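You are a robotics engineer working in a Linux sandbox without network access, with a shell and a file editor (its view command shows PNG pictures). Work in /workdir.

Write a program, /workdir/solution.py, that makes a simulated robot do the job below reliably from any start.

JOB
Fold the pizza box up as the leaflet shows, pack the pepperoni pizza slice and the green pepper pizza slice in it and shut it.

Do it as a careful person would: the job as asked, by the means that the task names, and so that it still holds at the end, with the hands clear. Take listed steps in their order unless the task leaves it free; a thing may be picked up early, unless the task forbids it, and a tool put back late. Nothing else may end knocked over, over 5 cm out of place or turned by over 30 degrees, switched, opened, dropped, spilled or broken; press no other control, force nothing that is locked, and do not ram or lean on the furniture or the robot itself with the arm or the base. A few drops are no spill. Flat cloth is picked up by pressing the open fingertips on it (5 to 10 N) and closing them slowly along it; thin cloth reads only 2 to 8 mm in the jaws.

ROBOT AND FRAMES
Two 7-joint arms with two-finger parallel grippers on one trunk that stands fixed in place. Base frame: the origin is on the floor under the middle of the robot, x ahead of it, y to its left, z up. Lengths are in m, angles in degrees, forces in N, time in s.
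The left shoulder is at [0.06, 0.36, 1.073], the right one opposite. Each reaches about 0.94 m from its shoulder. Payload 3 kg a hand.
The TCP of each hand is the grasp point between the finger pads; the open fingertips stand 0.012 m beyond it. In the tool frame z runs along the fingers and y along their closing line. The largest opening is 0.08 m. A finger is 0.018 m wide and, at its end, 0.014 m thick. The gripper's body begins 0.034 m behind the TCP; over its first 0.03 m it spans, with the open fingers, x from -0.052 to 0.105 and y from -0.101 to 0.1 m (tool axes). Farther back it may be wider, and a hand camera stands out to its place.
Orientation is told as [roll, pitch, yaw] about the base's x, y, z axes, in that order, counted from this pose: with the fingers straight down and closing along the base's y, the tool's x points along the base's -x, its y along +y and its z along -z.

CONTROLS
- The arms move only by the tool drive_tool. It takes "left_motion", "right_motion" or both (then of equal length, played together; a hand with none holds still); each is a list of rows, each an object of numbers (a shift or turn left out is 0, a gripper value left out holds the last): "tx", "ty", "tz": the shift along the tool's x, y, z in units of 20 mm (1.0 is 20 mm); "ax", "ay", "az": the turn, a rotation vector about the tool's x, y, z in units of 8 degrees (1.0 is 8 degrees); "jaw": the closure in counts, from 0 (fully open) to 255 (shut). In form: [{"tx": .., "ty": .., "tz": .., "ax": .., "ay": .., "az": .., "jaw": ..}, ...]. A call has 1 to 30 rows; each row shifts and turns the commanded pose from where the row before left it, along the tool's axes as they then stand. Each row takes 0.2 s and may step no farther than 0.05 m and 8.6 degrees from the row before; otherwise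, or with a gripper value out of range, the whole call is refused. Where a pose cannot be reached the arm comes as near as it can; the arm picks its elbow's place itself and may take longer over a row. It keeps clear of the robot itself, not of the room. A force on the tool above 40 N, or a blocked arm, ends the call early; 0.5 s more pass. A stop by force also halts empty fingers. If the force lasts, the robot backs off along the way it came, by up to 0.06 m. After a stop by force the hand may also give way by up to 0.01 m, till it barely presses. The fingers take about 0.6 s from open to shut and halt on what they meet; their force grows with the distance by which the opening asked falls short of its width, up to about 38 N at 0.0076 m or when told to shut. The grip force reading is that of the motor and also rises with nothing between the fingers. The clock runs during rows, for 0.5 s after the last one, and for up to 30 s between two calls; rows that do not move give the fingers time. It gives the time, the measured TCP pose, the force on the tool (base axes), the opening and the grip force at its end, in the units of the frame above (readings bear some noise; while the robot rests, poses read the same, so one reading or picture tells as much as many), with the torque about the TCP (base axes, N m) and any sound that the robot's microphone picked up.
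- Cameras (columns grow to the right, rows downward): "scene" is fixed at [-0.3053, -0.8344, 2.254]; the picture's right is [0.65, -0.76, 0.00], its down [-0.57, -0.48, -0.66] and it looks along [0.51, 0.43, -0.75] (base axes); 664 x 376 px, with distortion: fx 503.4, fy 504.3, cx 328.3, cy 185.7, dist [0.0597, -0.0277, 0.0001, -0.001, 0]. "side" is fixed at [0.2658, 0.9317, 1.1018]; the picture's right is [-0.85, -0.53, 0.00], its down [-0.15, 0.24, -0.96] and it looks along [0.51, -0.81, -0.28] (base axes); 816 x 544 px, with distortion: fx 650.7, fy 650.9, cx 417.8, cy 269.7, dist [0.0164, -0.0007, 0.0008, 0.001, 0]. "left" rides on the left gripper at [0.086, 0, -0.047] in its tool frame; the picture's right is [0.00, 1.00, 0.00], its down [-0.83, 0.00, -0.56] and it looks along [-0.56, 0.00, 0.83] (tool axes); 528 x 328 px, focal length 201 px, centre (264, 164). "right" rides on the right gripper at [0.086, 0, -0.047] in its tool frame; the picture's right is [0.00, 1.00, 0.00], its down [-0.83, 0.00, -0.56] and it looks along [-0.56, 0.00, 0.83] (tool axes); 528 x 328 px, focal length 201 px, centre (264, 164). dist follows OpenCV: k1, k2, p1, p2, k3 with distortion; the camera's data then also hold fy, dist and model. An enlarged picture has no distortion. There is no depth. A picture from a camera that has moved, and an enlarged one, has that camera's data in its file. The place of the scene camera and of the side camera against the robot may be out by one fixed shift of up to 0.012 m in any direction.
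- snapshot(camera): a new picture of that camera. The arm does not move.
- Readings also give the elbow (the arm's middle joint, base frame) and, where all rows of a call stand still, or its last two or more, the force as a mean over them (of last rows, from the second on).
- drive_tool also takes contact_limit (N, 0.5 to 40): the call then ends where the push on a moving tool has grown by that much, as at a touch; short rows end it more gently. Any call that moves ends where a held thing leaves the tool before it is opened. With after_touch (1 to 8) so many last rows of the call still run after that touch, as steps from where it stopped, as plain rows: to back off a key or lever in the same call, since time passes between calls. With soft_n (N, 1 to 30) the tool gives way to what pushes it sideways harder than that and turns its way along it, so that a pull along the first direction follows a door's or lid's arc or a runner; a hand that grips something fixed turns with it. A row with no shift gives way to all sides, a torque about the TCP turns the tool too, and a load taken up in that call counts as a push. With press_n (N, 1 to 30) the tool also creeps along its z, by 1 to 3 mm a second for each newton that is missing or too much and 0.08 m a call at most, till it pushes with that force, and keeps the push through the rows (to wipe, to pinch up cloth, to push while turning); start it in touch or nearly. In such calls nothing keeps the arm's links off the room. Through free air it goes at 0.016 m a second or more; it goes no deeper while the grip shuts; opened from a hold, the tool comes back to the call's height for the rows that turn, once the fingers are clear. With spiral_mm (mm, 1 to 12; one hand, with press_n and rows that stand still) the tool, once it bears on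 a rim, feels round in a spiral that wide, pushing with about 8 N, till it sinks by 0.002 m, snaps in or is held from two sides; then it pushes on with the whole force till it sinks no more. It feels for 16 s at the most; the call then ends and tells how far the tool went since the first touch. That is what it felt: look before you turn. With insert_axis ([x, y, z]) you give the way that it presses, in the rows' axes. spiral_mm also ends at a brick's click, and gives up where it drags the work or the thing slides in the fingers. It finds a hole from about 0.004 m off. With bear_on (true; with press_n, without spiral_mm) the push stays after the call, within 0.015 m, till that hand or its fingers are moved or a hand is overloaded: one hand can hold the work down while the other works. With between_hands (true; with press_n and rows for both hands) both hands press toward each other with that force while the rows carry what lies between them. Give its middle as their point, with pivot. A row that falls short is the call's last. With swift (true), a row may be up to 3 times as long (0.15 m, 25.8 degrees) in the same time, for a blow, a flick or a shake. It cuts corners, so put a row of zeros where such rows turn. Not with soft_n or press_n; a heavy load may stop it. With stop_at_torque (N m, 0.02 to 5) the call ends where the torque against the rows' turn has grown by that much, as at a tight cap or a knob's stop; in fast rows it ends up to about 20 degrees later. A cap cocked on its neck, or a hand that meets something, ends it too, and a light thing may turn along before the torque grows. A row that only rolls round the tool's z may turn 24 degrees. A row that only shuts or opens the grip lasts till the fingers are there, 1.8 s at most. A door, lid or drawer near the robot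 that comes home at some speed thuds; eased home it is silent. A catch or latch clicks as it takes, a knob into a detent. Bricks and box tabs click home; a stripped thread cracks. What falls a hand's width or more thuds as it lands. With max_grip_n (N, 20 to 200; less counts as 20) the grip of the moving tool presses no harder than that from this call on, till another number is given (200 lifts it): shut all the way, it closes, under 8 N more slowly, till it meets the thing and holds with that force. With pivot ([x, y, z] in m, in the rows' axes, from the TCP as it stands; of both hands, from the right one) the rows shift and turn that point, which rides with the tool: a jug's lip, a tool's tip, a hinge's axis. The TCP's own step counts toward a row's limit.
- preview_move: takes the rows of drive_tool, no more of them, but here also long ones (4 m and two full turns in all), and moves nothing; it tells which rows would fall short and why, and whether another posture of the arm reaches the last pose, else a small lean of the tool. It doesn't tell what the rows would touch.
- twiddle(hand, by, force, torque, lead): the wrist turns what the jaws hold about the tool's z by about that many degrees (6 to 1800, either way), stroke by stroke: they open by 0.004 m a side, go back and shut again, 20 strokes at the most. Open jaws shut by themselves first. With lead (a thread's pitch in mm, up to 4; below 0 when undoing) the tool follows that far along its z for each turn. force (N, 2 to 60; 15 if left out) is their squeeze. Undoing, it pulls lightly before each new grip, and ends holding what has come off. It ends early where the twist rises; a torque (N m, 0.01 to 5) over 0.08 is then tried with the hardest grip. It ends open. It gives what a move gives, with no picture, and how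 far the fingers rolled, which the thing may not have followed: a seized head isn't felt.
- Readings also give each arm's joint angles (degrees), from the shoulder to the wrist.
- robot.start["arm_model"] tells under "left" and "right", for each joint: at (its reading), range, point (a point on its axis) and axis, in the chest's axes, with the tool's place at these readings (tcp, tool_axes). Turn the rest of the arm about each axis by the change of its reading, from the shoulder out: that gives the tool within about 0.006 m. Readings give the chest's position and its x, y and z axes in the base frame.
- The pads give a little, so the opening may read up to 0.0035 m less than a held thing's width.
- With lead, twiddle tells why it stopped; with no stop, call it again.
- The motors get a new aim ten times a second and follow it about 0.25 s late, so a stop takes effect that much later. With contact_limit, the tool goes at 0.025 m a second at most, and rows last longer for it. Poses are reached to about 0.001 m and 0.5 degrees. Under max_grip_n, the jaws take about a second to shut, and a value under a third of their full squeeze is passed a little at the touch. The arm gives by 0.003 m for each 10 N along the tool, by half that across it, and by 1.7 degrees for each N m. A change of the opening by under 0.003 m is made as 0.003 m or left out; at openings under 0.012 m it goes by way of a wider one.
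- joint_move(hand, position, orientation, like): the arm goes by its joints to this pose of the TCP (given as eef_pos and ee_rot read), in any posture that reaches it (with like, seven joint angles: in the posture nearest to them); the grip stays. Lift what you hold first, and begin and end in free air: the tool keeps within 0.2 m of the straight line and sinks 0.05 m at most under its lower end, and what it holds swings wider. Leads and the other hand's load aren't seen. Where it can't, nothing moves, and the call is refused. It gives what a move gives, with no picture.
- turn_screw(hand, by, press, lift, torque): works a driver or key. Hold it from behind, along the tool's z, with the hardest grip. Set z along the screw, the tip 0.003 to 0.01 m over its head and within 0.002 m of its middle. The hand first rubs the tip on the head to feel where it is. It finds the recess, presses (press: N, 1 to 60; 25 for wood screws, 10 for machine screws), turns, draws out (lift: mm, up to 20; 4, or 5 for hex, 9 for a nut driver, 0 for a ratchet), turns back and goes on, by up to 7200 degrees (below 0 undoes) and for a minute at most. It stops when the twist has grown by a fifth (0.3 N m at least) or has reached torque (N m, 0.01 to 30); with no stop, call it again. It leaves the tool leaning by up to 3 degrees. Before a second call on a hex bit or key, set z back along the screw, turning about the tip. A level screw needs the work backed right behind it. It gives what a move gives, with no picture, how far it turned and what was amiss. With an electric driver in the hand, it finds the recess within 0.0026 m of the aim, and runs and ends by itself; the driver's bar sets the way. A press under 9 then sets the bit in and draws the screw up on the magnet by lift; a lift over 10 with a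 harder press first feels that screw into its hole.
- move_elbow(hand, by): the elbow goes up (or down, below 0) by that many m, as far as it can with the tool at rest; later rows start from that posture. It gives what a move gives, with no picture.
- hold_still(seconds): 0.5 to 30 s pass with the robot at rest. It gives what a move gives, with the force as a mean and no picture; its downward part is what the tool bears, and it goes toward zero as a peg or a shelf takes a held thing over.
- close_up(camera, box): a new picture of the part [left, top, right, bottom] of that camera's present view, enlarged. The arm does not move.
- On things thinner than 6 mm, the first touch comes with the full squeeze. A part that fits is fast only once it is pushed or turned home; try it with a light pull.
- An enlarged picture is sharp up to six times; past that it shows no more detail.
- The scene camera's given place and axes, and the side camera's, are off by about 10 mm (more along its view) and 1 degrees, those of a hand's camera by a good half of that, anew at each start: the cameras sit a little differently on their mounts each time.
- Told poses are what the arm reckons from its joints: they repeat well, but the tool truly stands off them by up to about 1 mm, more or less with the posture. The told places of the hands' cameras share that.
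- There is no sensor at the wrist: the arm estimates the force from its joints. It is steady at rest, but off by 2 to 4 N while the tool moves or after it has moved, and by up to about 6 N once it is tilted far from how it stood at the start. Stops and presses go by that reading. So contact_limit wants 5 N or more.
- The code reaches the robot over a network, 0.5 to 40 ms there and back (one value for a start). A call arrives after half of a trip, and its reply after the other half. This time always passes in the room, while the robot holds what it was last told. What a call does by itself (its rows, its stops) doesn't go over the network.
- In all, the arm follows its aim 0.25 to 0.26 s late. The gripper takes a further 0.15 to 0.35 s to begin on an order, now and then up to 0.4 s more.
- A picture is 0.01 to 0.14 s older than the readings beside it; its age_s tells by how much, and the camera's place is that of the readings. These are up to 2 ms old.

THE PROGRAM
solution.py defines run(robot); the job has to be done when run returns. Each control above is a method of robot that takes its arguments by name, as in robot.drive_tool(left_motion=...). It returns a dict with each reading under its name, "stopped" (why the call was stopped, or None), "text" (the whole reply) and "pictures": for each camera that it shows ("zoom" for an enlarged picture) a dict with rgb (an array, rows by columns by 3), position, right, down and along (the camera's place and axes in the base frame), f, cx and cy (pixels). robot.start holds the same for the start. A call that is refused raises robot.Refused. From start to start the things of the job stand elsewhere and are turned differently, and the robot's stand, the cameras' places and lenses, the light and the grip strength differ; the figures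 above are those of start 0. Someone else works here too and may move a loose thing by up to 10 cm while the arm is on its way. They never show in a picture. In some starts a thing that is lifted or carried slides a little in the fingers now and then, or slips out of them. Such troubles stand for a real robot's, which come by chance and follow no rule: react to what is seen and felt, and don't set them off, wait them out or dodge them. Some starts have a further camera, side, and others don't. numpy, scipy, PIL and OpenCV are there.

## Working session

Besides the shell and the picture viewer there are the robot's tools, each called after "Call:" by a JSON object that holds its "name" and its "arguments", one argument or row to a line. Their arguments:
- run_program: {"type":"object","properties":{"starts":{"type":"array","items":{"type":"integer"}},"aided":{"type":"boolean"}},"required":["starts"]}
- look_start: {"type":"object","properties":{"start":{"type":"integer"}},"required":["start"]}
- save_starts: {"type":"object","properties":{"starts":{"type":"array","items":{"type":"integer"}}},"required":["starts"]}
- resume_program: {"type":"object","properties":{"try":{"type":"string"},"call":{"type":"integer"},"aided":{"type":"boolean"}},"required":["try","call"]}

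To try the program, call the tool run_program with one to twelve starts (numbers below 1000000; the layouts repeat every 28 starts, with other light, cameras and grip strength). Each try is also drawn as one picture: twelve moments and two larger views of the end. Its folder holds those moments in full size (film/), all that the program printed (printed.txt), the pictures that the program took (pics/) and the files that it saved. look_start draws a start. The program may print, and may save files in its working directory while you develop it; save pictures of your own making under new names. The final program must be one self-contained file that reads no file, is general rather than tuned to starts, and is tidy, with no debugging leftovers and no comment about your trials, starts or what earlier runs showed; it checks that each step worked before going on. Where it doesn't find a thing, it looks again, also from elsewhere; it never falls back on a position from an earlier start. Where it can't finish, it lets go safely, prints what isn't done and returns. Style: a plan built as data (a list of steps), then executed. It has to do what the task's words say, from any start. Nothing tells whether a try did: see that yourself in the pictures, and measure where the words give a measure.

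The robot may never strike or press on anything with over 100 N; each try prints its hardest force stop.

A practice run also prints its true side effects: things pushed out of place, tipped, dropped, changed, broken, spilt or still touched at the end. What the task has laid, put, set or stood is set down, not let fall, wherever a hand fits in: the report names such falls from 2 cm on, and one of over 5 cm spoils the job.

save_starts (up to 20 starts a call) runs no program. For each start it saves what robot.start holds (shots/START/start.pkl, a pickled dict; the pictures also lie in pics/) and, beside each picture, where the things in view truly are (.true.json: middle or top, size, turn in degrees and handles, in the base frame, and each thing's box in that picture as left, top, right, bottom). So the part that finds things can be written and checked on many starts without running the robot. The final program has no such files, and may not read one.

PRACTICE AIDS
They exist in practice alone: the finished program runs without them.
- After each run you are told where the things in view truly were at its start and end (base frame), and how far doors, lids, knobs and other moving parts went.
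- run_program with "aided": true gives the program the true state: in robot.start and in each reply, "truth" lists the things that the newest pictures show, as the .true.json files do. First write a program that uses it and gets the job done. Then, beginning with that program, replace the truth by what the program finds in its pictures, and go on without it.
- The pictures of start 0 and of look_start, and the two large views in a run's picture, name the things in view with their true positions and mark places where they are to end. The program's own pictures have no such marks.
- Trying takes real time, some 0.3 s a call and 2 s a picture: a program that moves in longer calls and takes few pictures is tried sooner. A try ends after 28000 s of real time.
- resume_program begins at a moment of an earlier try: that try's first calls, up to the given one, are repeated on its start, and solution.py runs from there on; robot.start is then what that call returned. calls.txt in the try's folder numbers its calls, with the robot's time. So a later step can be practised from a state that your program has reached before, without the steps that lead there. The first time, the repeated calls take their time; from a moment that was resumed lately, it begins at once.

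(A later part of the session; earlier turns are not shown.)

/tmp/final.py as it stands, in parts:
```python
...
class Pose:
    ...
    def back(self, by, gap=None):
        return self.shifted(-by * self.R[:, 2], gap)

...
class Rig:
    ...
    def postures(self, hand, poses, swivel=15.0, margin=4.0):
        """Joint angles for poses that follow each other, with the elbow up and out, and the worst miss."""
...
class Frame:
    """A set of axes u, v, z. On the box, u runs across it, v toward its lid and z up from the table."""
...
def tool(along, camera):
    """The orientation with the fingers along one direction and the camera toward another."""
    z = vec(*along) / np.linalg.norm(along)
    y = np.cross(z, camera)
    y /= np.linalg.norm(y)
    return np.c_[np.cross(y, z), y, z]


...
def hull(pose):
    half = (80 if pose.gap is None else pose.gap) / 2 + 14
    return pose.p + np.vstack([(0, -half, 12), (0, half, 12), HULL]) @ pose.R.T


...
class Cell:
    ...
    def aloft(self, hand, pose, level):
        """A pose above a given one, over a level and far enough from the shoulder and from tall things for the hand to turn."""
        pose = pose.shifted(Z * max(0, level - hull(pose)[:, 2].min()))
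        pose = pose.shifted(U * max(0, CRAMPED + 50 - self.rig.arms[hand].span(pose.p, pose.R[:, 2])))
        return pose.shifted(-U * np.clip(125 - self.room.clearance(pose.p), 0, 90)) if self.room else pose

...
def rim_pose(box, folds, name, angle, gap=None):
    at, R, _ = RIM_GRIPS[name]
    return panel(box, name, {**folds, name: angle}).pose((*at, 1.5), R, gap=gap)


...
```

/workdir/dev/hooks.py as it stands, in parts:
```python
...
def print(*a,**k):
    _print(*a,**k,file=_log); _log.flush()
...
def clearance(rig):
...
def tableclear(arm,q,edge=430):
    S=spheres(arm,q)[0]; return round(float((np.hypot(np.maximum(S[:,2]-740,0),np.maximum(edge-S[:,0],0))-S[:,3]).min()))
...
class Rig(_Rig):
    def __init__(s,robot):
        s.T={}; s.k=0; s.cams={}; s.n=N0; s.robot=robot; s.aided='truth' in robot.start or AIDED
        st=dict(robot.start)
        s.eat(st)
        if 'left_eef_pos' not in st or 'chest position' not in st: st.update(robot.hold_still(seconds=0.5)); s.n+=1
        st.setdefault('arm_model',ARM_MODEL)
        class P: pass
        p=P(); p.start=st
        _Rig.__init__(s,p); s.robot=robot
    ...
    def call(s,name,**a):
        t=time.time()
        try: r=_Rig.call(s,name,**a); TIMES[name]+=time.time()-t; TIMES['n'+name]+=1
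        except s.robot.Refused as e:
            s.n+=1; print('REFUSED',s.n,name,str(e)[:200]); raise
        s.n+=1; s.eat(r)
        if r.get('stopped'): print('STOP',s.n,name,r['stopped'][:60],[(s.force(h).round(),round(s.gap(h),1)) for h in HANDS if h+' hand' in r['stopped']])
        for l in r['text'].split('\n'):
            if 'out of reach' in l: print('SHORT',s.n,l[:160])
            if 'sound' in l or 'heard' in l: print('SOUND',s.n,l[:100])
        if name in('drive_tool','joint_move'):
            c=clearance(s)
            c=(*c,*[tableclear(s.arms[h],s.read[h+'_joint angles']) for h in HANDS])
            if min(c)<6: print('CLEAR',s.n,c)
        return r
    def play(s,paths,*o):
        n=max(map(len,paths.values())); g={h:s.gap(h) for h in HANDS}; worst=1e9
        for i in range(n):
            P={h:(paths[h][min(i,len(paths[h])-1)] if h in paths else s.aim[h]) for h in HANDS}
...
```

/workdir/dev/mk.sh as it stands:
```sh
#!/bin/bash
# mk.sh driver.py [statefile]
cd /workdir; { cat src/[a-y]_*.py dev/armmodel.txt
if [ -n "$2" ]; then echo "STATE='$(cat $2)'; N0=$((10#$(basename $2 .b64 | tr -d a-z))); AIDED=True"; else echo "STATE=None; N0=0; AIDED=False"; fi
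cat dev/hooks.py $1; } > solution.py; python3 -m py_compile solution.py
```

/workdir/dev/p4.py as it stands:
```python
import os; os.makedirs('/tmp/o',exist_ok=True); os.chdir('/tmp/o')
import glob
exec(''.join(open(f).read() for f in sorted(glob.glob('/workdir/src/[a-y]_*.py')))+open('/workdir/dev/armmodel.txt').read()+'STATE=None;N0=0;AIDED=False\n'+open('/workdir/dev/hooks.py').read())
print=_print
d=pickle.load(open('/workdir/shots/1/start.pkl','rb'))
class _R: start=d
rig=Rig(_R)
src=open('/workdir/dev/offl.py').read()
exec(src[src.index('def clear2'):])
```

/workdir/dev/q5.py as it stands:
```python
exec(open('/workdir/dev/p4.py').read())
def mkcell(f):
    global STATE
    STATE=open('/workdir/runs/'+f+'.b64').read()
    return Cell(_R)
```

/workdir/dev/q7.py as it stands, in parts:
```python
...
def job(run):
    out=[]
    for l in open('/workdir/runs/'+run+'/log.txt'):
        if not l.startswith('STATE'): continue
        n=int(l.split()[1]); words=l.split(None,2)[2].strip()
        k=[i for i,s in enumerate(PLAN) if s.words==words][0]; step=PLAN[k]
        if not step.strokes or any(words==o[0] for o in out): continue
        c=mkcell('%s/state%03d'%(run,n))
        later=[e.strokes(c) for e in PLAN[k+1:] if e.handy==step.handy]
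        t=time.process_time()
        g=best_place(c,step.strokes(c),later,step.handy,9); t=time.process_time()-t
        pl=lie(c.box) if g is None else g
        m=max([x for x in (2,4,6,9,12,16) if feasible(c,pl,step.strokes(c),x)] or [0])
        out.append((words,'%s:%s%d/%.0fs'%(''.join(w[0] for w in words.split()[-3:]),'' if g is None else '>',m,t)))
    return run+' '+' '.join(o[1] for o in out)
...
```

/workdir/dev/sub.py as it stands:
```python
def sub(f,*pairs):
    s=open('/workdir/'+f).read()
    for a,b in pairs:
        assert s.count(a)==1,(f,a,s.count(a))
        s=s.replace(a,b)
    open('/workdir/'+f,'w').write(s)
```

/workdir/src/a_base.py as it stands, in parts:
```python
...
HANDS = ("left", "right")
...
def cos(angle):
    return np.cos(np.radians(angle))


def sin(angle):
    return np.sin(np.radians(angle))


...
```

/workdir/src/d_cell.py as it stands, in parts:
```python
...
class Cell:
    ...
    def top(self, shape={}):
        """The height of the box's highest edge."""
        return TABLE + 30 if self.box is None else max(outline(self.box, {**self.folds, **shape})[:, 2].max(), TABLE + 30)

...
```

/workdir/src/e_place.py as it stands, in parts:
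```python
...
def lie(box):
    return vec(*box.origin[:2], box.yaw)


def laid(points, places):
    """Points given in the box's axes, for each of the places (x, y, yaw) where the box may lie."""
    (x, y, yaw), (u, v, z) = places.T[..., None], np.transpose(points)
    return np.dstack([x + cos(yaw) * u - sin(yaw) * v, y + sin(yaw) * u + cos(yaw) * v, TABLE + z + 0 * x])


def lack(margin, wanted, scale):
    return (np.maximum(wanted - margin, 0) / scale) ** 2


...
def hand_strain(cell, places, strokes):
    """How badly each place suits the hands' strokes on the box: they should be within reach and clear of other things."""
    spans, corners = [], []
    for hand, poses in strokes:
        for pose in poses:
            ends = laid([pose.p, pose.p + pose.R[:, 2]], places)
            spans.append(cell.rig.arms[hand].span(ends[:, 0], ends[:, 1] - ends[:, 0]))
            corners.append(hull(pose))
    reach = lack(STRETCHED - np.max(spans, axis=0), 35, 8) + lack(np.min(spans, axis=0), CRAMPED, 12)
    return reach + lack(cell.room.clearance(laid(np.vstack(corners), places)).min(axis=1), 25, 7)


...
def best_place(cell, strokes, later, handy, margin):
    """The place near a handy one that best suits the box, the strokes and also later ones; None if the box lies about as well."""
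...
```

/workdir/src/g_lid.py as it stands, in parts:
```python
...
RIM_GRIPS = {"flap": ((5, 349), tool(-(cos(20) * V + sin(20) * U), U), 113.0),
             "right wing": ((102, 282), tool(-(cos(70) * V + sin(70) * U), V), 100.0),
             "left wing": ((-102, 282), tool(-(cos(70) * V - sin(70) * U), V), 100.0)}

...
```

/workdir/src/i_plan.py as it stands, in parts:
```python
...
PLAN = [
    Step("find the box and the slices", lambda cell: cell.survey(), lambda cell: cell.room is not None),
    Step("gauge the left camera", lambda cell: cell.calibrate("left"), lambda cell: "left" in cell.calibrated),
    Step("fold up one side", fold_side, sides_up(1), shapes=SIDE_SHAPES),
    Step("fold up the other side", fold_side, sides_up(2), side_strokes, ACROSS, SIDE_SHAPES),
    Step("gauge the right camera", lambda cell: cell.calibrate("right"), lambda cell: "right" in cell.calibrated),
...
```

```bash
cd /workdir && cat > /tmp/t5.py <<'E'
exec(open('/workdir/dev/q5.py').read())
c=mkcell('096_start52/state361')
E=[]
for f in sorted(glob.glob('/workdir/runs/09[56]*/state*.b64')):
    r=f.split('/')[3]
    if r in [e[0] for e in E]: continue
    E.append((r,pickle.loads(zlib.decompress(base64.b64decode(open(f).read())))['edge']))
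print([e[1] for e in E])
for name,hand,s in (('left wing','right',-1),('right wing','left',1)):
 for pl in ((596,100,79),(578,90,81),(600,150,75),(560,200,83),(640,100,85),(650,60,85)):
  box=Frame((*pl[:2],740),pl[2]); c.box=box
  out=''
  for ang in (70,80,90):
    RIM_GRIPS[name]=((s*102,282),tool(-(cos(ang)*V+s*sin(ang)*U),V),100.)
    at=lambda a,g=None: rim_pose(box,c.folds,name,a,g)
    P=at(0,70).back(45); A=c.aloft(hand,P,c.top()+25)
    qs,miss=c.rig.postures(hand,[A,P,at(0),at(50),at(100)],15)
    R=c.rig.arms[hand].range; M=np.minimum(np.array(qs)-R[:,0],R[:,1]-np.array(qs)).min(0)
    H=np.vstack([hull(p) for p in (P,at(0),at(20))]); cl=np.hypot(np.maximum(H[:,2]-740,0),np.maximum(430-H[:,0],0)).min()
    out+=' | %d: miss %.0f j4 %d j5 %d j6 %d j7 %d tab %d arm %d'%(ang,miss,*M[3:],cl,min(tableclear(c.rig.arms[hand],q) for q in qs))
  print(name,pl,out)
E
python3 /tmp/t5.py
```

```text
[430.0, 480.0, 470.0, 485.0, 435.0, 530.0, 525.0, 475.0, 425.0, 475.0, 535.0, 435.0, 470.0, 525.0, 430.0, 490.0, 430.0, 525.0, 480.0, 440.0, 430.0, 480.0, 430.0, 480.0]
left wing (596, 100, 79)  | 70: miss 0 j4 10 j5 4 j6 38 j7 49 tab 122 arm 161 | 80: miss 0 j4 12 j5 16 j6 51 j7 58 tab 110 arm 150 | 90: miss 0 j4 16 j5 32 j6 63 j7 65 tab 99 arm 121
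left wing (578, 90, 81)  | 70: miss 0 j4 6 j5 4 j6 41 j7 51 tab 133 arm 182 | 80: miss 0 j4 9 j5 21 j6 52 j7 59 tab 120 arm 152 | 90: miss 0 j4 15 j5 35 j6 64 j7 66 tab 109 arm 127
left wing (600, 150, 75)  | 70: miss 45 j4 17 j5 4 j6 66 j7 59 tab 126 arm 217 | 80: miss 8 j4 16 j5 4 j6 46 j7 52 tab 113 arm 148 | 90: miss 0 j4 16 j5 13 j6 58 j7 59 tab 102 arm 122
left wing (560, 200, 83)  | 70: miss 26 j4 15 j5 4 j6 53 j7 67 tab 143 arm 169 | 80: miss 0 j4 16 j5 7 j6 48 j7 55 tab 131 arm 160 | 90: miss 0 j4 16 j5 21 j6 60 j7 61 tab 120 arm 123
left wing (640, 100, 85)  | 70: miss 0 j4 15 j5 18 j6 45 j7 59 tab 89 arm 127 | 80: miss 0 j4 18 j5 34 j6 58 j7 66 tab 80 arm 102 | 90: miss 0 j4 19 j5 47 j6 70 j7 71 tab 73 arm 68
left wing (650, 60, 85)  | 70: miss 0 j4 13 j5 25 j6 48 j7 61 tab 81 arm 121 | 80: miss 0 j4 18 j5 40 j6 60 j7 69 tab 72 arm 96 | 90: miss 0 j4 20 j5 54 j6 73 j7 74 tab 64 arm 62
right wing (596, 100, 79)  | 70: miss 0 j4 13 j5 92 j6 73 j7 97 tab 79 arm 109 | 80: miss 0 j4 19 j5 101 j6 82 j7 103 tab 71 arm 77 | 90: miss 0 j4 25 j5 106 j6 70 j7 99 tab 54 arm 46
right wing (578, 90, 81)  | 70: miss 0 j4 8 j5 92 j6 67 j7 89 tab 97 arm 125 | 80: miss 0 j4 16 j5 96 j6 83 j7 100 tab 88 arm 92 | 90: miss 0 j4 20 j5 105 j6 74 j7 98 tab 71 arm 55
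right wing (600, 150, 75)  | 70: miss 0 j4 13 j5 107 j6 72 j7 105 tab 60 arm 96 | 80: miss 0 j4 20 j5 111 j6 70 j7 111 tab 52 arm 68 | 90: miss 0 j4 28 j5 119 j6 71 j7 108 tab 31 arm 46
right wing (560, 200, 83)  | 70: miss 0 j4 4 j5 105 j6 75 j7 92 tab 112 arm 145 | 80: miss 0 j4 11 j5 120 j6 79 j7 99 tab 101 arm 112 | 90: miss 0 j4 17 j5 119 j6 66 j7 107 tab 75 arm 71
right wing (640, 100, 85)  | 70: miss 0 j4 16 j5 79 j6 75 j7 95 tab 61 arm 102 | 80: miss 0 j4 20 j5 90 j6 79 j7 94 tab 52 arm 75 | 90: miss 0 j4 23 j5 98 j6 76 j7 91 tab 44 arm 46
right wing (650, 60, 85)  | 70: miss 0 j4 16 j5 73 j6 64 j7 86 tab 52 arm 98 | 80: miss 0 j4 20 j5 83 j6 77 j7 88 tab 43 arm 71 | 90: miss 0 j4 22 j5 92 j6 80 j7 89 tab 35 arm 46
```

```bash
cd /workdir && cat src/e_side.py src/f_tray.py
```

```text
HEEL = vec(-45.5, 1.8)


class Straddle:
    """The jaws across a side's crease: the inner finger, the heel, holds the base down while the outer one, the toe, folds."""

    def __init__(self, cell, hand, s, v, yaw):
        self.cell, self.rig, self.hand, self.s, self.v, self.yaw = cell, cell.rig, hand, s, v, yaw
        self.true, self.offset, self.last = None, 0 * Z, vec(-1.7, 80)

    def pose(self, tilt, gap=80.0, box=None):
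        box = box or self.cell.box
        crease = Frame(box.point(self.s * 91.5, self.v, 0), box.yaw + 90 * (1 - self.s))
        lift = np.interp(tilt, (0, 5), (CARD - HEEL[1] - 14 * sin(min(tilt, 0)), 0))
        return crease.pose((HEEL[0], 0, HEEL[1] + lift), grip(self.yaw, (V, -tilt)), (0, np.sign(self.yaw) * (gap / 2 + 14), 12))

    def stroke(self):
        return self.hand, [self.pose(0, 80, LOCAL), self.pose(26, 17, LOCAL)]

    def eye(self):
        """A place from which the side's edge shows against the table at any angle."""
        return self.pose(0).shifted(self.cell.box.way(-60 * self.s, 0, 115), 80)

    def tips(self):
        """Where the toe's pad and the heel's outer corner are, outward from the crease and up."""
        pose, gap = self.rig.pose(self.hand), self.rig.gap(self.hand)
        tips = [self.cell.box.local(pose.p + pose.R @ vec(0, -np.sign(self.yaw) * y, 12)) for y in (gap / 2, -gap / 2 - 14)]
        return [vec(self.s * tip[0] - 91.5, tip[2]) for tip in tips]

    def seat(self, gap, press):
        """Comes down on the base with this opening. Fully open, the toe first nudges the blank along so that it is sure to touch the edge."""
        cell, rig, hand, nudge = self.cell, self.rig, self.hand, gap >= 80
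        out = cell.box.way(self.s, 0, 0)
        rig.move(hand, self.pose(-1.1).shifted(65 * Z), step=25)
        rise = rig.touch(hand, self.pose(-1.1).shifted(5 * nudge * out))
        rig.shift(hand, rig.give(hand, 6 * Z) + 2 * Z, step=2)
        true = rig.settle(hand, self.pose(-2.7).shifted(5 * nudge * out + (rise + 1.5) * Z))
        if nudge:
            rig.shift(hand, -8.5 * out, step=2)
            cell.box = Frame(cell.box.origin + out * (self.tips()[0][0] - 48), cell.box.yaw)
        else:
            rig.play({hand: [true(self.pose(-2.7, gap)).shifted((rise + 1.5) * Z, gap)] * 3})
        rig.move(hand, *(true(self.pose(-1.7, gap)).shifted(rise * Z + rig.give(hand, -each * Z)) for each in (4, press)), step=1.5)
        self.true = rig.settle(hand, Pose(rig.pose(hand).p, self.pose(-1.7).R))
        self.offset, self.last = rig.pose(hand).p - self.pose(-1.7, gap).p, vec(-1.7, gap)
        note(cell, hand, "pressed", self.tips())

    def roll(self, steps):
        """The way over the heel through steps of tilt, expected opening and asked opening."""
        path = []
        for tilt, gap, ask in steps:
            path += [self.true(self.pose(*(self.last + (vec(tilt, gap) - self.last) * k))).shifted(self.offset, ask) for k in (0.2, 0.8, 1)]
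            self.last = vec(tilt, gap)
        return path

    def go(self, steps, press):
        rig, hand = self.rig, self.hand
        self.offset = self.offset + rig.give(hand, Z * np.clip(rig.force(hand)[2] - press, -8, 8) * 0.7)
        rig.play({hand: self.roll(steps)})
        note(self.cell, hand, "%.0f %.0f %.0f" % tuple(steps[-1]), self.tips())

    def leave(self, steps):
        """Lifts the heel, which would jam as the jaws open, and lets the side spring back gently."""
        rig, hand = self.rig, self.hand
        lift = rig.pose(hand).p - rig.aim[hand].p + 3.5 * Z
        self.offset = self.offset + lift
        rig.play({hand: rig.line(hand, [rig.aim[hand].shifted(lift)], 4) + self.roll(steps)})
        note(self.cell, hand, "eased", self.tips())
        gap = max(steps[-1][2], 66)
        rig.move(hand, self.pose(15, gap).shifted(14 * Z, gap), self.pose(0).shifted(75 * Z, 80), self.eye(), step=20)


def by_edge(angle, start, short):
    """Tilt, opening and asked opening with which the toe carries the side's edge along from the angle at which it met it."""
    edge, up = vec(48 * cos(angle), 0.8 + 48 * sin(angle)) - HEEL, np.clip(48 * sin(start) - 1, 0, 16)
    tilt = np.degrees(np.arctan2(edge[1], edge[0]) - np.arcsin(up / np.linalg.norm(edge))) - np.interp(angle - start, (0, 10), (1.1, 0))
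    gap = min(np.sqrt(edge @ edge - up * up) - 14, 80)
    return tilt, gap, gap - short


def by_face(angle, short, heel=HEEL):
    """Tilt, opening and asked opening with which the toe bears on the side's outer face."""
    tilt = np.interp(angle, (30, 40, 50, 60, 75, 90, 143), (-1, 3, 7, 11, 16, 20, 26))
    face = np.outer(np.arange(0, 48.1, 0.25), (cos(angle), sin(angle))) + (1.5 * sin(angle), 1.5 - 1.5 * cos(angle)) - heel
    across, up = face @ (cos(tilt), sin(tilt)), face @ (-sin(tilt), cos(tilt))
    gap = (across - 0.4 * np.maximum(up - 17, 0))[up > -1].max() - 14
    return tilt, gap, gap - short


def lift_side(cell, jaws, name):
    """Carries a flat or low side up by its edge, so that the toe can get under it afterwards."""
    rig, start = cell.rig, cell.angle(name)
    flat, short = start < 6, 4.0
    top, press = (38, 24) if flat else (min(start + 52, 70), 19)
    jaws.seat(80 if flat else min(by_edge(start, start, 0)[1], 76.5), press)
    for angle in [start, start + 3, *np.linspace(start + 8, top, int(top - start) // 5)]:
        jaws.go([by_edge(angle, start, short)], press)
        firm = 11 - (0.1 if flat else 0.25) * angle
        short = np.clip(short + np.clip((firm - rig.squeeze(jaws.hand)) / 4.5, -1.5, 1.8), 2, 8)
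    rig.wait(7)
    cell.folds[name] = 0.5 * top
    jaws.leave([by_edge(top - 8, start, 0), by_edge(top - 16, start, -4)])


def close_side(cell, jaws, name, over=143.0, press=17):
    """Closes the jaws on a raised side till it is well past upright, and holds it there so that it springs back to upright."""
    angles = np.arange(min(cell.angle(name), 38), over + 0.1, 0.5)
    gaps = np.array([by_face(angle, 0)[1] for angle in angles])
    steps = [by_face(np.interp(-gap, -gaps, angles), 1.5) for gap in np.linspace(76, gaps[-1], 17)]
    jaws.seat(min(steps[0][1] + 2, 76.5), press)
    for k in range(0, len(steps), 2):
        jaws.go(steps[k:k + 2], press)
    jaws.go([(*steps[-1][:2], steps[-1][1] - 5.5)], press)
    cell.rig.wait(8)
    note(cell, jaws.hand, "held", jaws.tips())
    cell.folds[name] = 0.585 * over
    jaws.leave([(tilt, gap, gap) for tilt, gap, _ in steps[-2:-9:-1]])


def straddles(cell, yaws):
    """The ways to take a side that is not folded yet, the one that has been begun first."""
    todo = [s for s in SIDES if cell.angle(SIDES[s] + " side") < UPRIGHT]
    begun = [s for s in todo if cell.angle(SIDES[s] + " side") > 6]
    return [Straddle(cell, "left", s, -50 * np.sign(yaw), yaw) for s in begun or todo for yaw in yaws]


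def side_strokes(cell):
    return [jaws.stroke() for jaws in straddles(cell, (-90,))]


def fold_side(cell):
    """Folds up the side that is easiest to get at, in as many goes as it takes."""
    yaw = min((-90, 90), key=lambda each: abs(wrap(cell.box.yaw + each + 70)))
    jaws = min(straddles(cell, (yaw,)), key=lambda each: hand_strain(cell, lie(cell.box)[None], [each.stroke()]) + each.pose(0).p[0] / 100)
    name = SIDES[jaws.s] + " side"
    cell.aside(other(jaws.hand))
    cell.travel(jaws.hand, jaws.eye(), [jaws.pose(0), jaws.pose(26, 17)])
    cell.look(jaws.hand)
    for _ in range(4):
        before = cell.angle(name)
        (lift_side if before < 24 else close_side)(cell, jaws, name)
        cell.look(jaws.hand, {name: 8.0}, [{name: before}, {name: (before + cell.angle(name)) / 2}])
        if cell.angle(name) >= UPRIGHT:
            return


def hold_pose(box, e):
    """A fingertip on the flat wall at the front (e = -1) or back (e = 1) end."""
    R = grip(90 - 90 * e, (U, -20 * e))
    return box.pose((0, 5 + 130 * e, CARD), R, lowest(R, 20), 20)


def ear_pose(box, s, e, angle, side=84.0):
    """The shut fingers against the outer face of an ear, and the way they push."""
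    R = grip(90 + 90 * s, (U, -17 * e), (V, 7 * s))
    up, inward = vec(s * cos(side), 0, sin(side)), vec(-s * sin(side), 0, cos(side))
    along, normal = e * V * cos(angle) + inward * sin(angle), inward * cos(angle) - e * V * sin(angle)
    thickness = max(R @ vec(x, y, 0) @ normal for x in (-9, 9) for y in (-14, 14))
    at = vec(s * 91.5, e * 93.2, 1.5) + 11.5 * up + 36 * along - (1.5 + thickness) * normal
    return box.pose((*at[:2], 13 + 36 * along[2]), R, gap=0), box.way(*normal)


def ears(e):
    return [SIDES[s] + (" front ear" if e < 0 else " back ear") for s in SIDES]


def ear_shapes(e):
    return [dict(zip(ears(e), angles)) for angles in ((0, 0), (0, 85), (85, 0), (85, 85))]


def ear_strokes(cell, e):
    hand = HANDS[e < 0]
    return [(other(hand), [hold_pose(LOCAL, -e)])] + [(hand, [ear_pose(LOCAL, s, e, angle)[0] for angle in (-20, 140)]) for s in SIDES]


def fold_ears(cell, e, over=145.0):
    """One hand holds the blank down while the other pushes the two ears at one end round past square."""
    rig, hand = cell.rig, HANDS[e < 0]
    holder = other(hand)
    cell.aside(hand)
    cell.travel(holder, hold_pose(cell.box, -e).shifted(100 * Z))
    cell.look(holder)
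    rig.move(holder, hold_pose(cell.box, -e).shifted(70 * Z))
    rise = rig.touch(holder, hold_pose(cell.box, -e))
    rig.move(holder, hold_pose(cell.box, -e).shifted(rise * Z + rig.give(holder, -20 * Z)), step=2)
    for s, name in zip(SIDES, ears(e)):
        if cell.angle(name) > 60:
            continue

        def at(angle, push=0.0):
            pose, way = ear_pose(cell.box, s, e, angle, cell.angle(SIDES[s] + " side"))
            return pose.shifted(rig.give(hand, push * way))

        start = min(cell.angle(name), 20) - 20
        cell.travel(hand, at(start).shifted(70 * Z), [at(over)])
        cell.look(hand)
        rig.move(hand, at(start).shifted(45 * Z), at(start), step=15)
        rig.move(hand, *(at(angle, 1.2) for angle in np.linspace(start + 8, over, 18)), step=10)
        rig.wait(8)
        note(cell, hand, name)
        rig.move(hand, *(at(angle) for angle in np.linspace(over - 8, 66, 7)), at(66).shifted(80 * Z), step=12)
        cell.folds.update({name: 0.59 * over, SIDES[s] + " side": min(cell.angle(SIDES[s] + " side"), 80.5)})
    rig.shift(holder, rig.give(holder, 20 * Z) + 2 * Z, step=4)
    rig.shift(holder, 100 * Z)
    cell.park(holder)
    cell.overlook(hand, e, dict.fromkeys(ears(e), 2.0), ear_shapes(e)[:3])


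LANE, LIFT = -50.0, 50.0
FRONT_PINCH = Pinch("left", -1, 62, -90, -25)


def front_toe(box, v, z, gap, lean):
    """The pose with the back of the finger that is nearer to the lid at a point."""
    return box.pose((LANE, v, z), grip(180, (U, lean)), (0, -gap / 2 - 14, 12), gap)


def front_pad(box, v, z, gap, lean):
    """The pose with the tip of the other finger's pad at a point."""
    return box.pose((LANE, v, z), grip(180, (U, lean)), (0, gap / 2, 12), gap)


def front_edge(box, angle, overlap, raised=0.0):
    """The back of the leaning finger against the front end's edge, when that has been swung up by an angle."""
    length = 104.3 - min(0.12 * angle, 1.5) - np.clip(0.4 * (angle - 45), 0, 12) - overlap
    under = np.interp(angle, (45, 70), (10, 0))
    return front_toe(box, -96.5 - length * cos(angle) - 1.5 * sin(angle) + under * sin(22),
                     raised + length * sin(angle) - under * cos(22), 20, 22)


def front_strokes(cell):
    poses = [front_edge(LOCAL, 0, -25, LIFT), front_edge(LOCAL, 30, 5), front_pad(LOCAL, -118, 32, 58, 38), front_pad(LOCAL, -99, 13, 22, 0)]
    return [FRONT_PINCH.stroke(), ("right", poses)]


def front_shape(*angles):
    return dict(zip(("front wall", "wall top", "inner wall"), angles))


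LOCKED = {**front_shape(90, 80, 100), **dict.fromkeys([*ears(-1), "left side", "right side"], 90)}
FRONT_SHAPES = [front_shape(0, 0, 0), front_shape(25, 0, 0), front_shape(50, 0, 0), front_shape(52, 40, 70), LOCKED]


def lift_front(cell, pinch, hand):
    """Lifts the tray, sets a finger under the edge of its flat front end and lowers the tray again, which bends that end up."""
    rig, box, raised = cell.rig, cell.box, LIFT - 5
    rig.move(pinch.hand, pinch.pose(box), pinch.pose(box).shifted(LIFT * Z), step=8, angle=3)
    rig.move(hand, front_edge(box, 0, -25, raised), front_edge(box, 0, -5, raised), step=15)
    note(cell, hand, "near")
    rig.move(hand, front_edge(box, 0, 2.5, raised), step=2)
    note(cell, hand, "edge")
    drops = np.linspace(2.5, LIFT, 20)
    angles = np.degrees(np.arcsin(drops * raised / LIFT / 100))
    rig.play({pinch.hand: [pinch.pose(box).shifted((LIFT - drop) * Z) for drop in drops],
              hand: [front_edge(box, angle, min(2.5 + angle / 4, 5), raised * (1 - drop / LIFT)) for drop, angle in zip(drops, angles)]})
    return angles[-1]


def curl_front(cell, pinch, hand):
    """Swings the front end up and bends its inner half over toward the tray, till the jaws are astride the wall."""
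    rig, box, start = cell.rig, cell.box, cell.angle("front wall")
    if cell.angle("inner wall") > 30:
        cell.travel(hand, front_pad(box, -150, 120, 70, 38), [front_pad(box, -99, 13, 22, 0)])
        pinch.press(cell, 12)
        return rig.move(hand, front_pad(box, -150, 45, 70, 38), front_pad(box, -135, 40, 70, 38), step=15)
    cell.travel(hand, front_edge(box, start, -25, LIFT + 45), [front_pad(box, -99, 13, 22, 0)])
    if start < 16:
        start = lift_front(cell, pinch, hand)
    else:
        start -= 8
        rig.move(hand, front_edge(box, start + 8, -25), front_edge(box, start, -25), front_edge(box, start, 5), step=12)
    pinch.press(cell, 12)
    note(cell, hand, "down")
    rig.move(hand, *(front_edge(box, angle, np.interp(angle, (26, 70), (5, 0))) for angle, in between([(start,), (90,)], 4)))
    note(cell, hand, "up")
    rig.play({hand: stepped(lambda *key: front_toe(box, *key), [(-97, 93, 20, 22), (-78, 88, 40, 30), (-61, 76, 58, 38)])})
    note(cell, hand, "over")


def lock_front(cell, hand):
    """Rocks the pinched wall till its tabs click into the base: first widely, then with the palm on its top. Gives whether they did."""
    rig, before = cell.rig, cell.rig.clicks
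    widely = [(-91, 23, 12), (-93, 24, 24), (-93, 22, 10), (-93, 21, 0), (-93, 17, -4)]
    palming = [(-93, 7.5, lean) for lean in (-8, 8, -8, 8, -8, 0)]

    def at(v, z, lean):
        return cell.box.pose((LANE, v, z), grip(180, (U, lean)), (0, 0, 3.5))

    for height, keys in 3 * ((22, widely), (11.5, palming)):
        rig.move(hand, at(-99 + rig.gap(hand) / 2, height, 0), step=2)
        rig.jaws(hand, 0, 6)
        for key in keys:
            rig.move(hand, at(*key), step=1, angle=2)
            note(cell, hand, key)
            if rig.clicks - before >= 2:
                break
        rig.move(hand, rig.pose(hand), step=2)
        rig.jaws(hand, rig.gap(hand) + 4.5, 4)
        if rig.clicks - before >= 2:
            return True
    return False


def roll_front(cell):
    """Rolls the front wall's inner half over the ears and locks it."""
    rig, pinch, hand = cell.rig, FRONT_PINCH, "right"
    cell.aside(hand)
    pinch.take(cell)
    box, pinch.angle = cell.box, 90.0
    curl_front(cell, pinch, hand)
    keys = [(-118, 32, 58, 38), (-98, 38, 42, 38), (-98, 38, 42, 18), (-98, 37, 42, 0), (-98.5, 28, 38, 0), (-99, 20, 30, 0), (-99, 13, 22, 0)]
    rig.move(hand, *stepped(lambda *key: front_pad(box, *key), keys), step=10, angle=4)
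    note(cell, hand, "rolled")
    locked = lock_front(cell, hand)
    rig.shift(hand, 6 * Z, step=3)
    rig.jaws(hand, 40, 4)
    rig.move(hand, front_pad(box, -125, 120, 40, 10), step=20)
    pinch.release(cell)
    if not locked:
        raise Trouble("the tabs did not click home")
    cell.folds.update(LOCKED)
    cell.park(pinch.hand)
    cell.overlook(hand, -1, {"front wall": 15.0})
```

```bash
cd /workdir && cat > /tmp/e1.py <<'E'
exec(open('/workdir/dev/sub.py').read())
sub('src/g_lid.py',
('''tool(-(cos(70) * V + sin(70) * U), V), 100.0),''','''tool(-(cos(80) * V + sin(80) * U), V), 100.0),'''),
('''tool(-(cos(70) * V - sin(70) * U), V), 100.0)}''','''tool(U, V), 100.0)}'''))
sub('src/e_place.py',
('''    """How badly each place suits the hands' strokes on the box: they should be within reach and clear of other things."""''',
'''    """How badly each place suits the hands' strokes on the box: they should be within reach, and clear of other things and of the table."""'''),
('''    return reach + lack(cell.room.clearance(laid(np.vstack(corners), places)).min(axis=1), 25, 7)
''','''    bodies = np.array(corners)[:, 2:]
    sunk = laid(bodies[bodies[..., 2] < 4], places)[..., 0].max(axis=1, initial=0)
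    return reach + lack(cell.room.clearance(laid(np.vstack(corners), places)).min(axis=1), 25, 7) + lack(cell.room.edge - sunk, 25, 7)
'''))
sub('dev/hooks.py',
('''            if min(c)<6: print('CLEAR',s.n,c)
''','''            if min(c)<6: print('CLEAR',s.n,c)
            for h in HANDS:
                q=np.array(s.read[h+'_joint angles']); m=np.minimum(q-s.arms[h].range[:,0],s.arms[h].range[:,1]-q)
                if m.min()<5 and s.near.get((h,m.argmin()),-99)<s.n-25: s.near[h,m.argmin()]=s.n; print('JOINT',s.n,h,m.argmin()+1,q.round())
'''),("s.T={}; s.k=0;","s.T={}; s.near={}; s.k=0;"))
E
python3 /tmp/e1.py; cat > /tmp/t6.py <<'E'
exec(open('/workdir/dev/q5.py').read())
import re
for r in ('096_start52','096_start44','096_start37','096_start28'):
  for l in open('/workdir/runs/%s/log.txt'%r):
    if l.startswith('STATE'):
        n=int(l.split()[1]); w=' '.join(l.split()[2:]); i=[s.words for s in PLAN].index(w); st=PLAN[i]
        if not st.strokes or (r!='096_start52' and 'wing' not in w): continue
        c=mkcell('%s/state%03d'%(r,n))
        S=st.strokes(c)
        low=min(hull(p)[2:,2].min() for h,P in S for p in P)
        later=[e.strokes(c) for e in PLAN[i+1:] if e.handy==st.handy]
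        g=best_place(c,S,later,st.handy,9)
        print(r,n,w,'low %d'%low,lie(c.box).round(),'->',g)
        if 'left wing' in w: break
E
python3 /tmp/t6.py
```

```text
096_start52 88 fold up the other side low 7 [653. 133.  -3.] -> None
096_start52 168 fold in the back ears low 19 [611. 137.  -3.] -> [550. 170.   0.]
096_start52 213 fold in the front ears low 19 [549. 170.  -0.] -> None
096_start52 241 roll the front wall over the ears and lock it low 22 [550. 172.   0.] -> None
096_start52 276 raise the back wall and the lid low 30 [550. 172.   0.] -> None
096_start52 294 bend the lid's flap low 46 [549. 171.   0.] -> None
096_start52 317 bend the lid's right wing low 7 [551. 174.   1.] -> [600. 100.  78.]
096_start52 361 bend the lid's left wing low -3 [597. 102.  79.] -> None
096_start44 353 bend the lid's right wing low 12 [630. 164.   3.] -> [550.  200.   89.5]
096_start44 393 bend the lid's left wing low 3 [558. 200.  83.] -> None
096_start37 350 bend the lid's right wing low 8 [622. 154.  20.] -> [580. 130.  78.]
096_start37 394 bend the lid's left wing low 0 [579. 131.  78.] -> None
096_start28 372 bend the lid's right wing low 2 [618. 152.  20.] -> [600. 150.  75.]
096_start28 416 bend the lid's left wing low -6 [599. 152.  75.] -> None
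```

```bash
cd /workdir && dev/mk.sh dev/full.py; for f in $(grep -l "force on the tool passed" runs/09[3-6]*/log.txt); do echo == $f; grep -B3 -A5 "^STOP.*force on the tool" $f | grep -v "MERIT\|^Could" | cut -c1-170; done; grep -h "hardest" runs/09[56]*/printed.txt | head
```

```text
== runs/093_start10/log.txt
LOOK 124 l [605. 119.  -0.] moved 1.7 err [-0.4  1.2  0. ] [78  0] Lbear=-2 Lfear=-2 Lside=83 Rside=15 | Lside=82 Rside=16
  131 pressed l [ 48.3   0.7 -45.5   3.3] e [ 3.9 -1.5 12. ] F [ 0.  0. 19.] w 79.9 0 
STOP 132 drive_tool stopped in row 2 (left hand): the force on the tool passed i [(array([0., 1., 3.]), 73.9)]
STATE 138 fold up the other side
LOOK 140 l [603. 119.  -0.] moved 1.7 err [ 0.8  1.8 -0. ] [154   0] Lbear=-2 Lside=84 Rside=17 | Lside=82 Rside=16
STATE 140 fold up the other side
--
LOOK 165 l [587. 120.  -1.] moved 16.3 err [-0.2  1.7  0.1] [83  0] Lside=84 Rside=38 | Lside=82 Rside=38
  172 pressed l [ 47.9   0.8 -46.    3.4] e [ 3.3 -0.8 10.1] F [ 3.  0. 19.] w 79.9 0 
STOP 173 drive_tool stopped in row 2 (left hand): the force on the tool passed i [(array([1., 0., 1.]), 71.9)]
STATE 179 fold up the other side
LOOK 181 l [590. 121.  -1.] moved 3.8 err [ 0.1  2.2 -0.1] [146   0] Lside=84 Rside=38 | Lside=82 Rside=38
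STATE 181 fold up the other side
== runs/093_start26/log.txt
LOOK 158 l [557. 147.   2.] moved 8.6 err [ 1.1  0.4 -0.1] [85  2] Lbear=-4 Lfear=-6 Lside=89 Rside=27 | Lbear=-5 Lfear=-5 Lside=84 Rside=28
  165 pressed l [ 48.6   1.  -45.2   3.6] e [ 2.1 -0.2 10.1] F [ 5.  1. 19.] w 79.8 0 
STOP 166 drive_tool stopped in row 3 (left hand): the force on the tool passed i [(array([ 0., -1.,  2.]), 70.7)]
STATE 172 fold up the other side
LOOK 174 l [559. 148.   2.] moved 1.9 err [0.3 0.5 0.1] [149   0] Lbear=-4 Lfear=-6 Lside=89 Rside=29 | Lbear=-5 Lfear=-5 Lside=84 Rside=28
STATE 174 fold up the other side
== runs/093_start5/log.txt
LOOK 124 l [608. 201.  -0.] moved 2.2 err [-0.1  0.3 -0.2] [90  0] Lbear=-2 Lside=87 Rside=16 | Lside=82 Rside=16
  131 pressed l [ 48.6   0.5 -45.4   3.1] e [ 4.  -1.6 11.4] F [ 1. -1. 20.] w 80.0 0 
STOP 132 drive_tool stopped in row 2 (left hand): the force on the tool passed i [(array([-2.,  3.,  2.]), 74.1)]
STATE 138 fold up the other side
LOOK 140 l [607. 201.  -0.] moved 0.5 err [ 0.5  0.6 -0.2] [160   0] Lbear=-2 Lside=86 Rside=17 | Lside=82 Rside=16
STATE 140 fold up the other side
== runs/095_start1/log.txt
LOOK 88 l [678.  87.  -2.] moved 19.3 err [-0.9  0.4 -0.2] [120   0] Lbear=-3 Lside=87 | Lside=85
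STATE 88 fold up the other side
LOOK 90 l [679.  87.  -2.] moved 1.3 err [-0.2  0.   0. ] [108   1] Lbear=-2 Lside=87 | Lside=85
STOP 109 drive_tool stopped in row 6 (left hand): the force on the tool passed i [(array([1., 1., 7.]), 70.2)]
STATE 115 fold up the other side
LOOK 117 l [670.  88.  -2.] moved 5.9 err [ 0.6  0.9 -0. ] [225   0] Lbear=-3 Lside=86 Rside=17 | Lside=85 Rside=16
STATE 117 fold up the other side
== runs/095_start12/log.txt
LOOK 42 l [728. 168.  -1.] moved 1.6 err [ 0.8  0.9 -0.1] [144   0] Lside=14 | Lside=14
LOOK 66 l [738. 168.  -1.] moved 9.5 err [0.2 1.4 0.2] [138   1] Lside=36 | Lside=36
STOP 84 drive_tool stopped in row 1 (left hand): the force on the tool passed i [(array([-2., -1.,  3.]), 19.0)]
STATE 91 fold up one side
LOOK 93 l [776. 168.  -1.] moved 38.7 err [-0.1  1.1 -0. ] [214   0] Lside=74 | Lside=72
STATE 93 fold up the other side
== runs/096_start28/log.txt
LOOK 42 l [721. 282. 179.] moved 4.1 err [-1.8  0.8 -0.3] [151   0] Rside=14 | Rside=14
LOOK 66 l [731. 279. 178.] moved 13.2 err [-1.2  0.9 -0.2] [146   0] Rside=35 | Rside=35
STOP 77 drive_tool stopped in row 4 (left hand): the force on the tool passed i [(array([-3., -0., -0.]), 56.9)]
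STATE 83 fold up one side
LOOK 85 l [735. 279. 177.] moved 4.8 err [-0.   0.3 -0.5] [220   0] Rside=36 | Rside=35
STATE 85 fold up one side
== runs/096_start53/log.txt
CAL 19 left [-1.5  3.   6.   0.4 -0.2  0.1] err [ 0.1 -0.1  0. ]
STATE 19 fold up one side
LOOK 21 l [703. 151.   0.] moved 0.4 err [0.4 0.1 0. ] [137   0]  | 
STOP 30 drive_tool stopped in row 1 (left hand): the force on the tool passed i [(array([-2.,  1.,  2.]), 75.6)]
STATE 36 fold up one side
LOOK 38 l [711. 152.   0.] moved 5.2 err [1.1 0.7 0.2] [223   1]  | 
STATE 38 fold up one side
```

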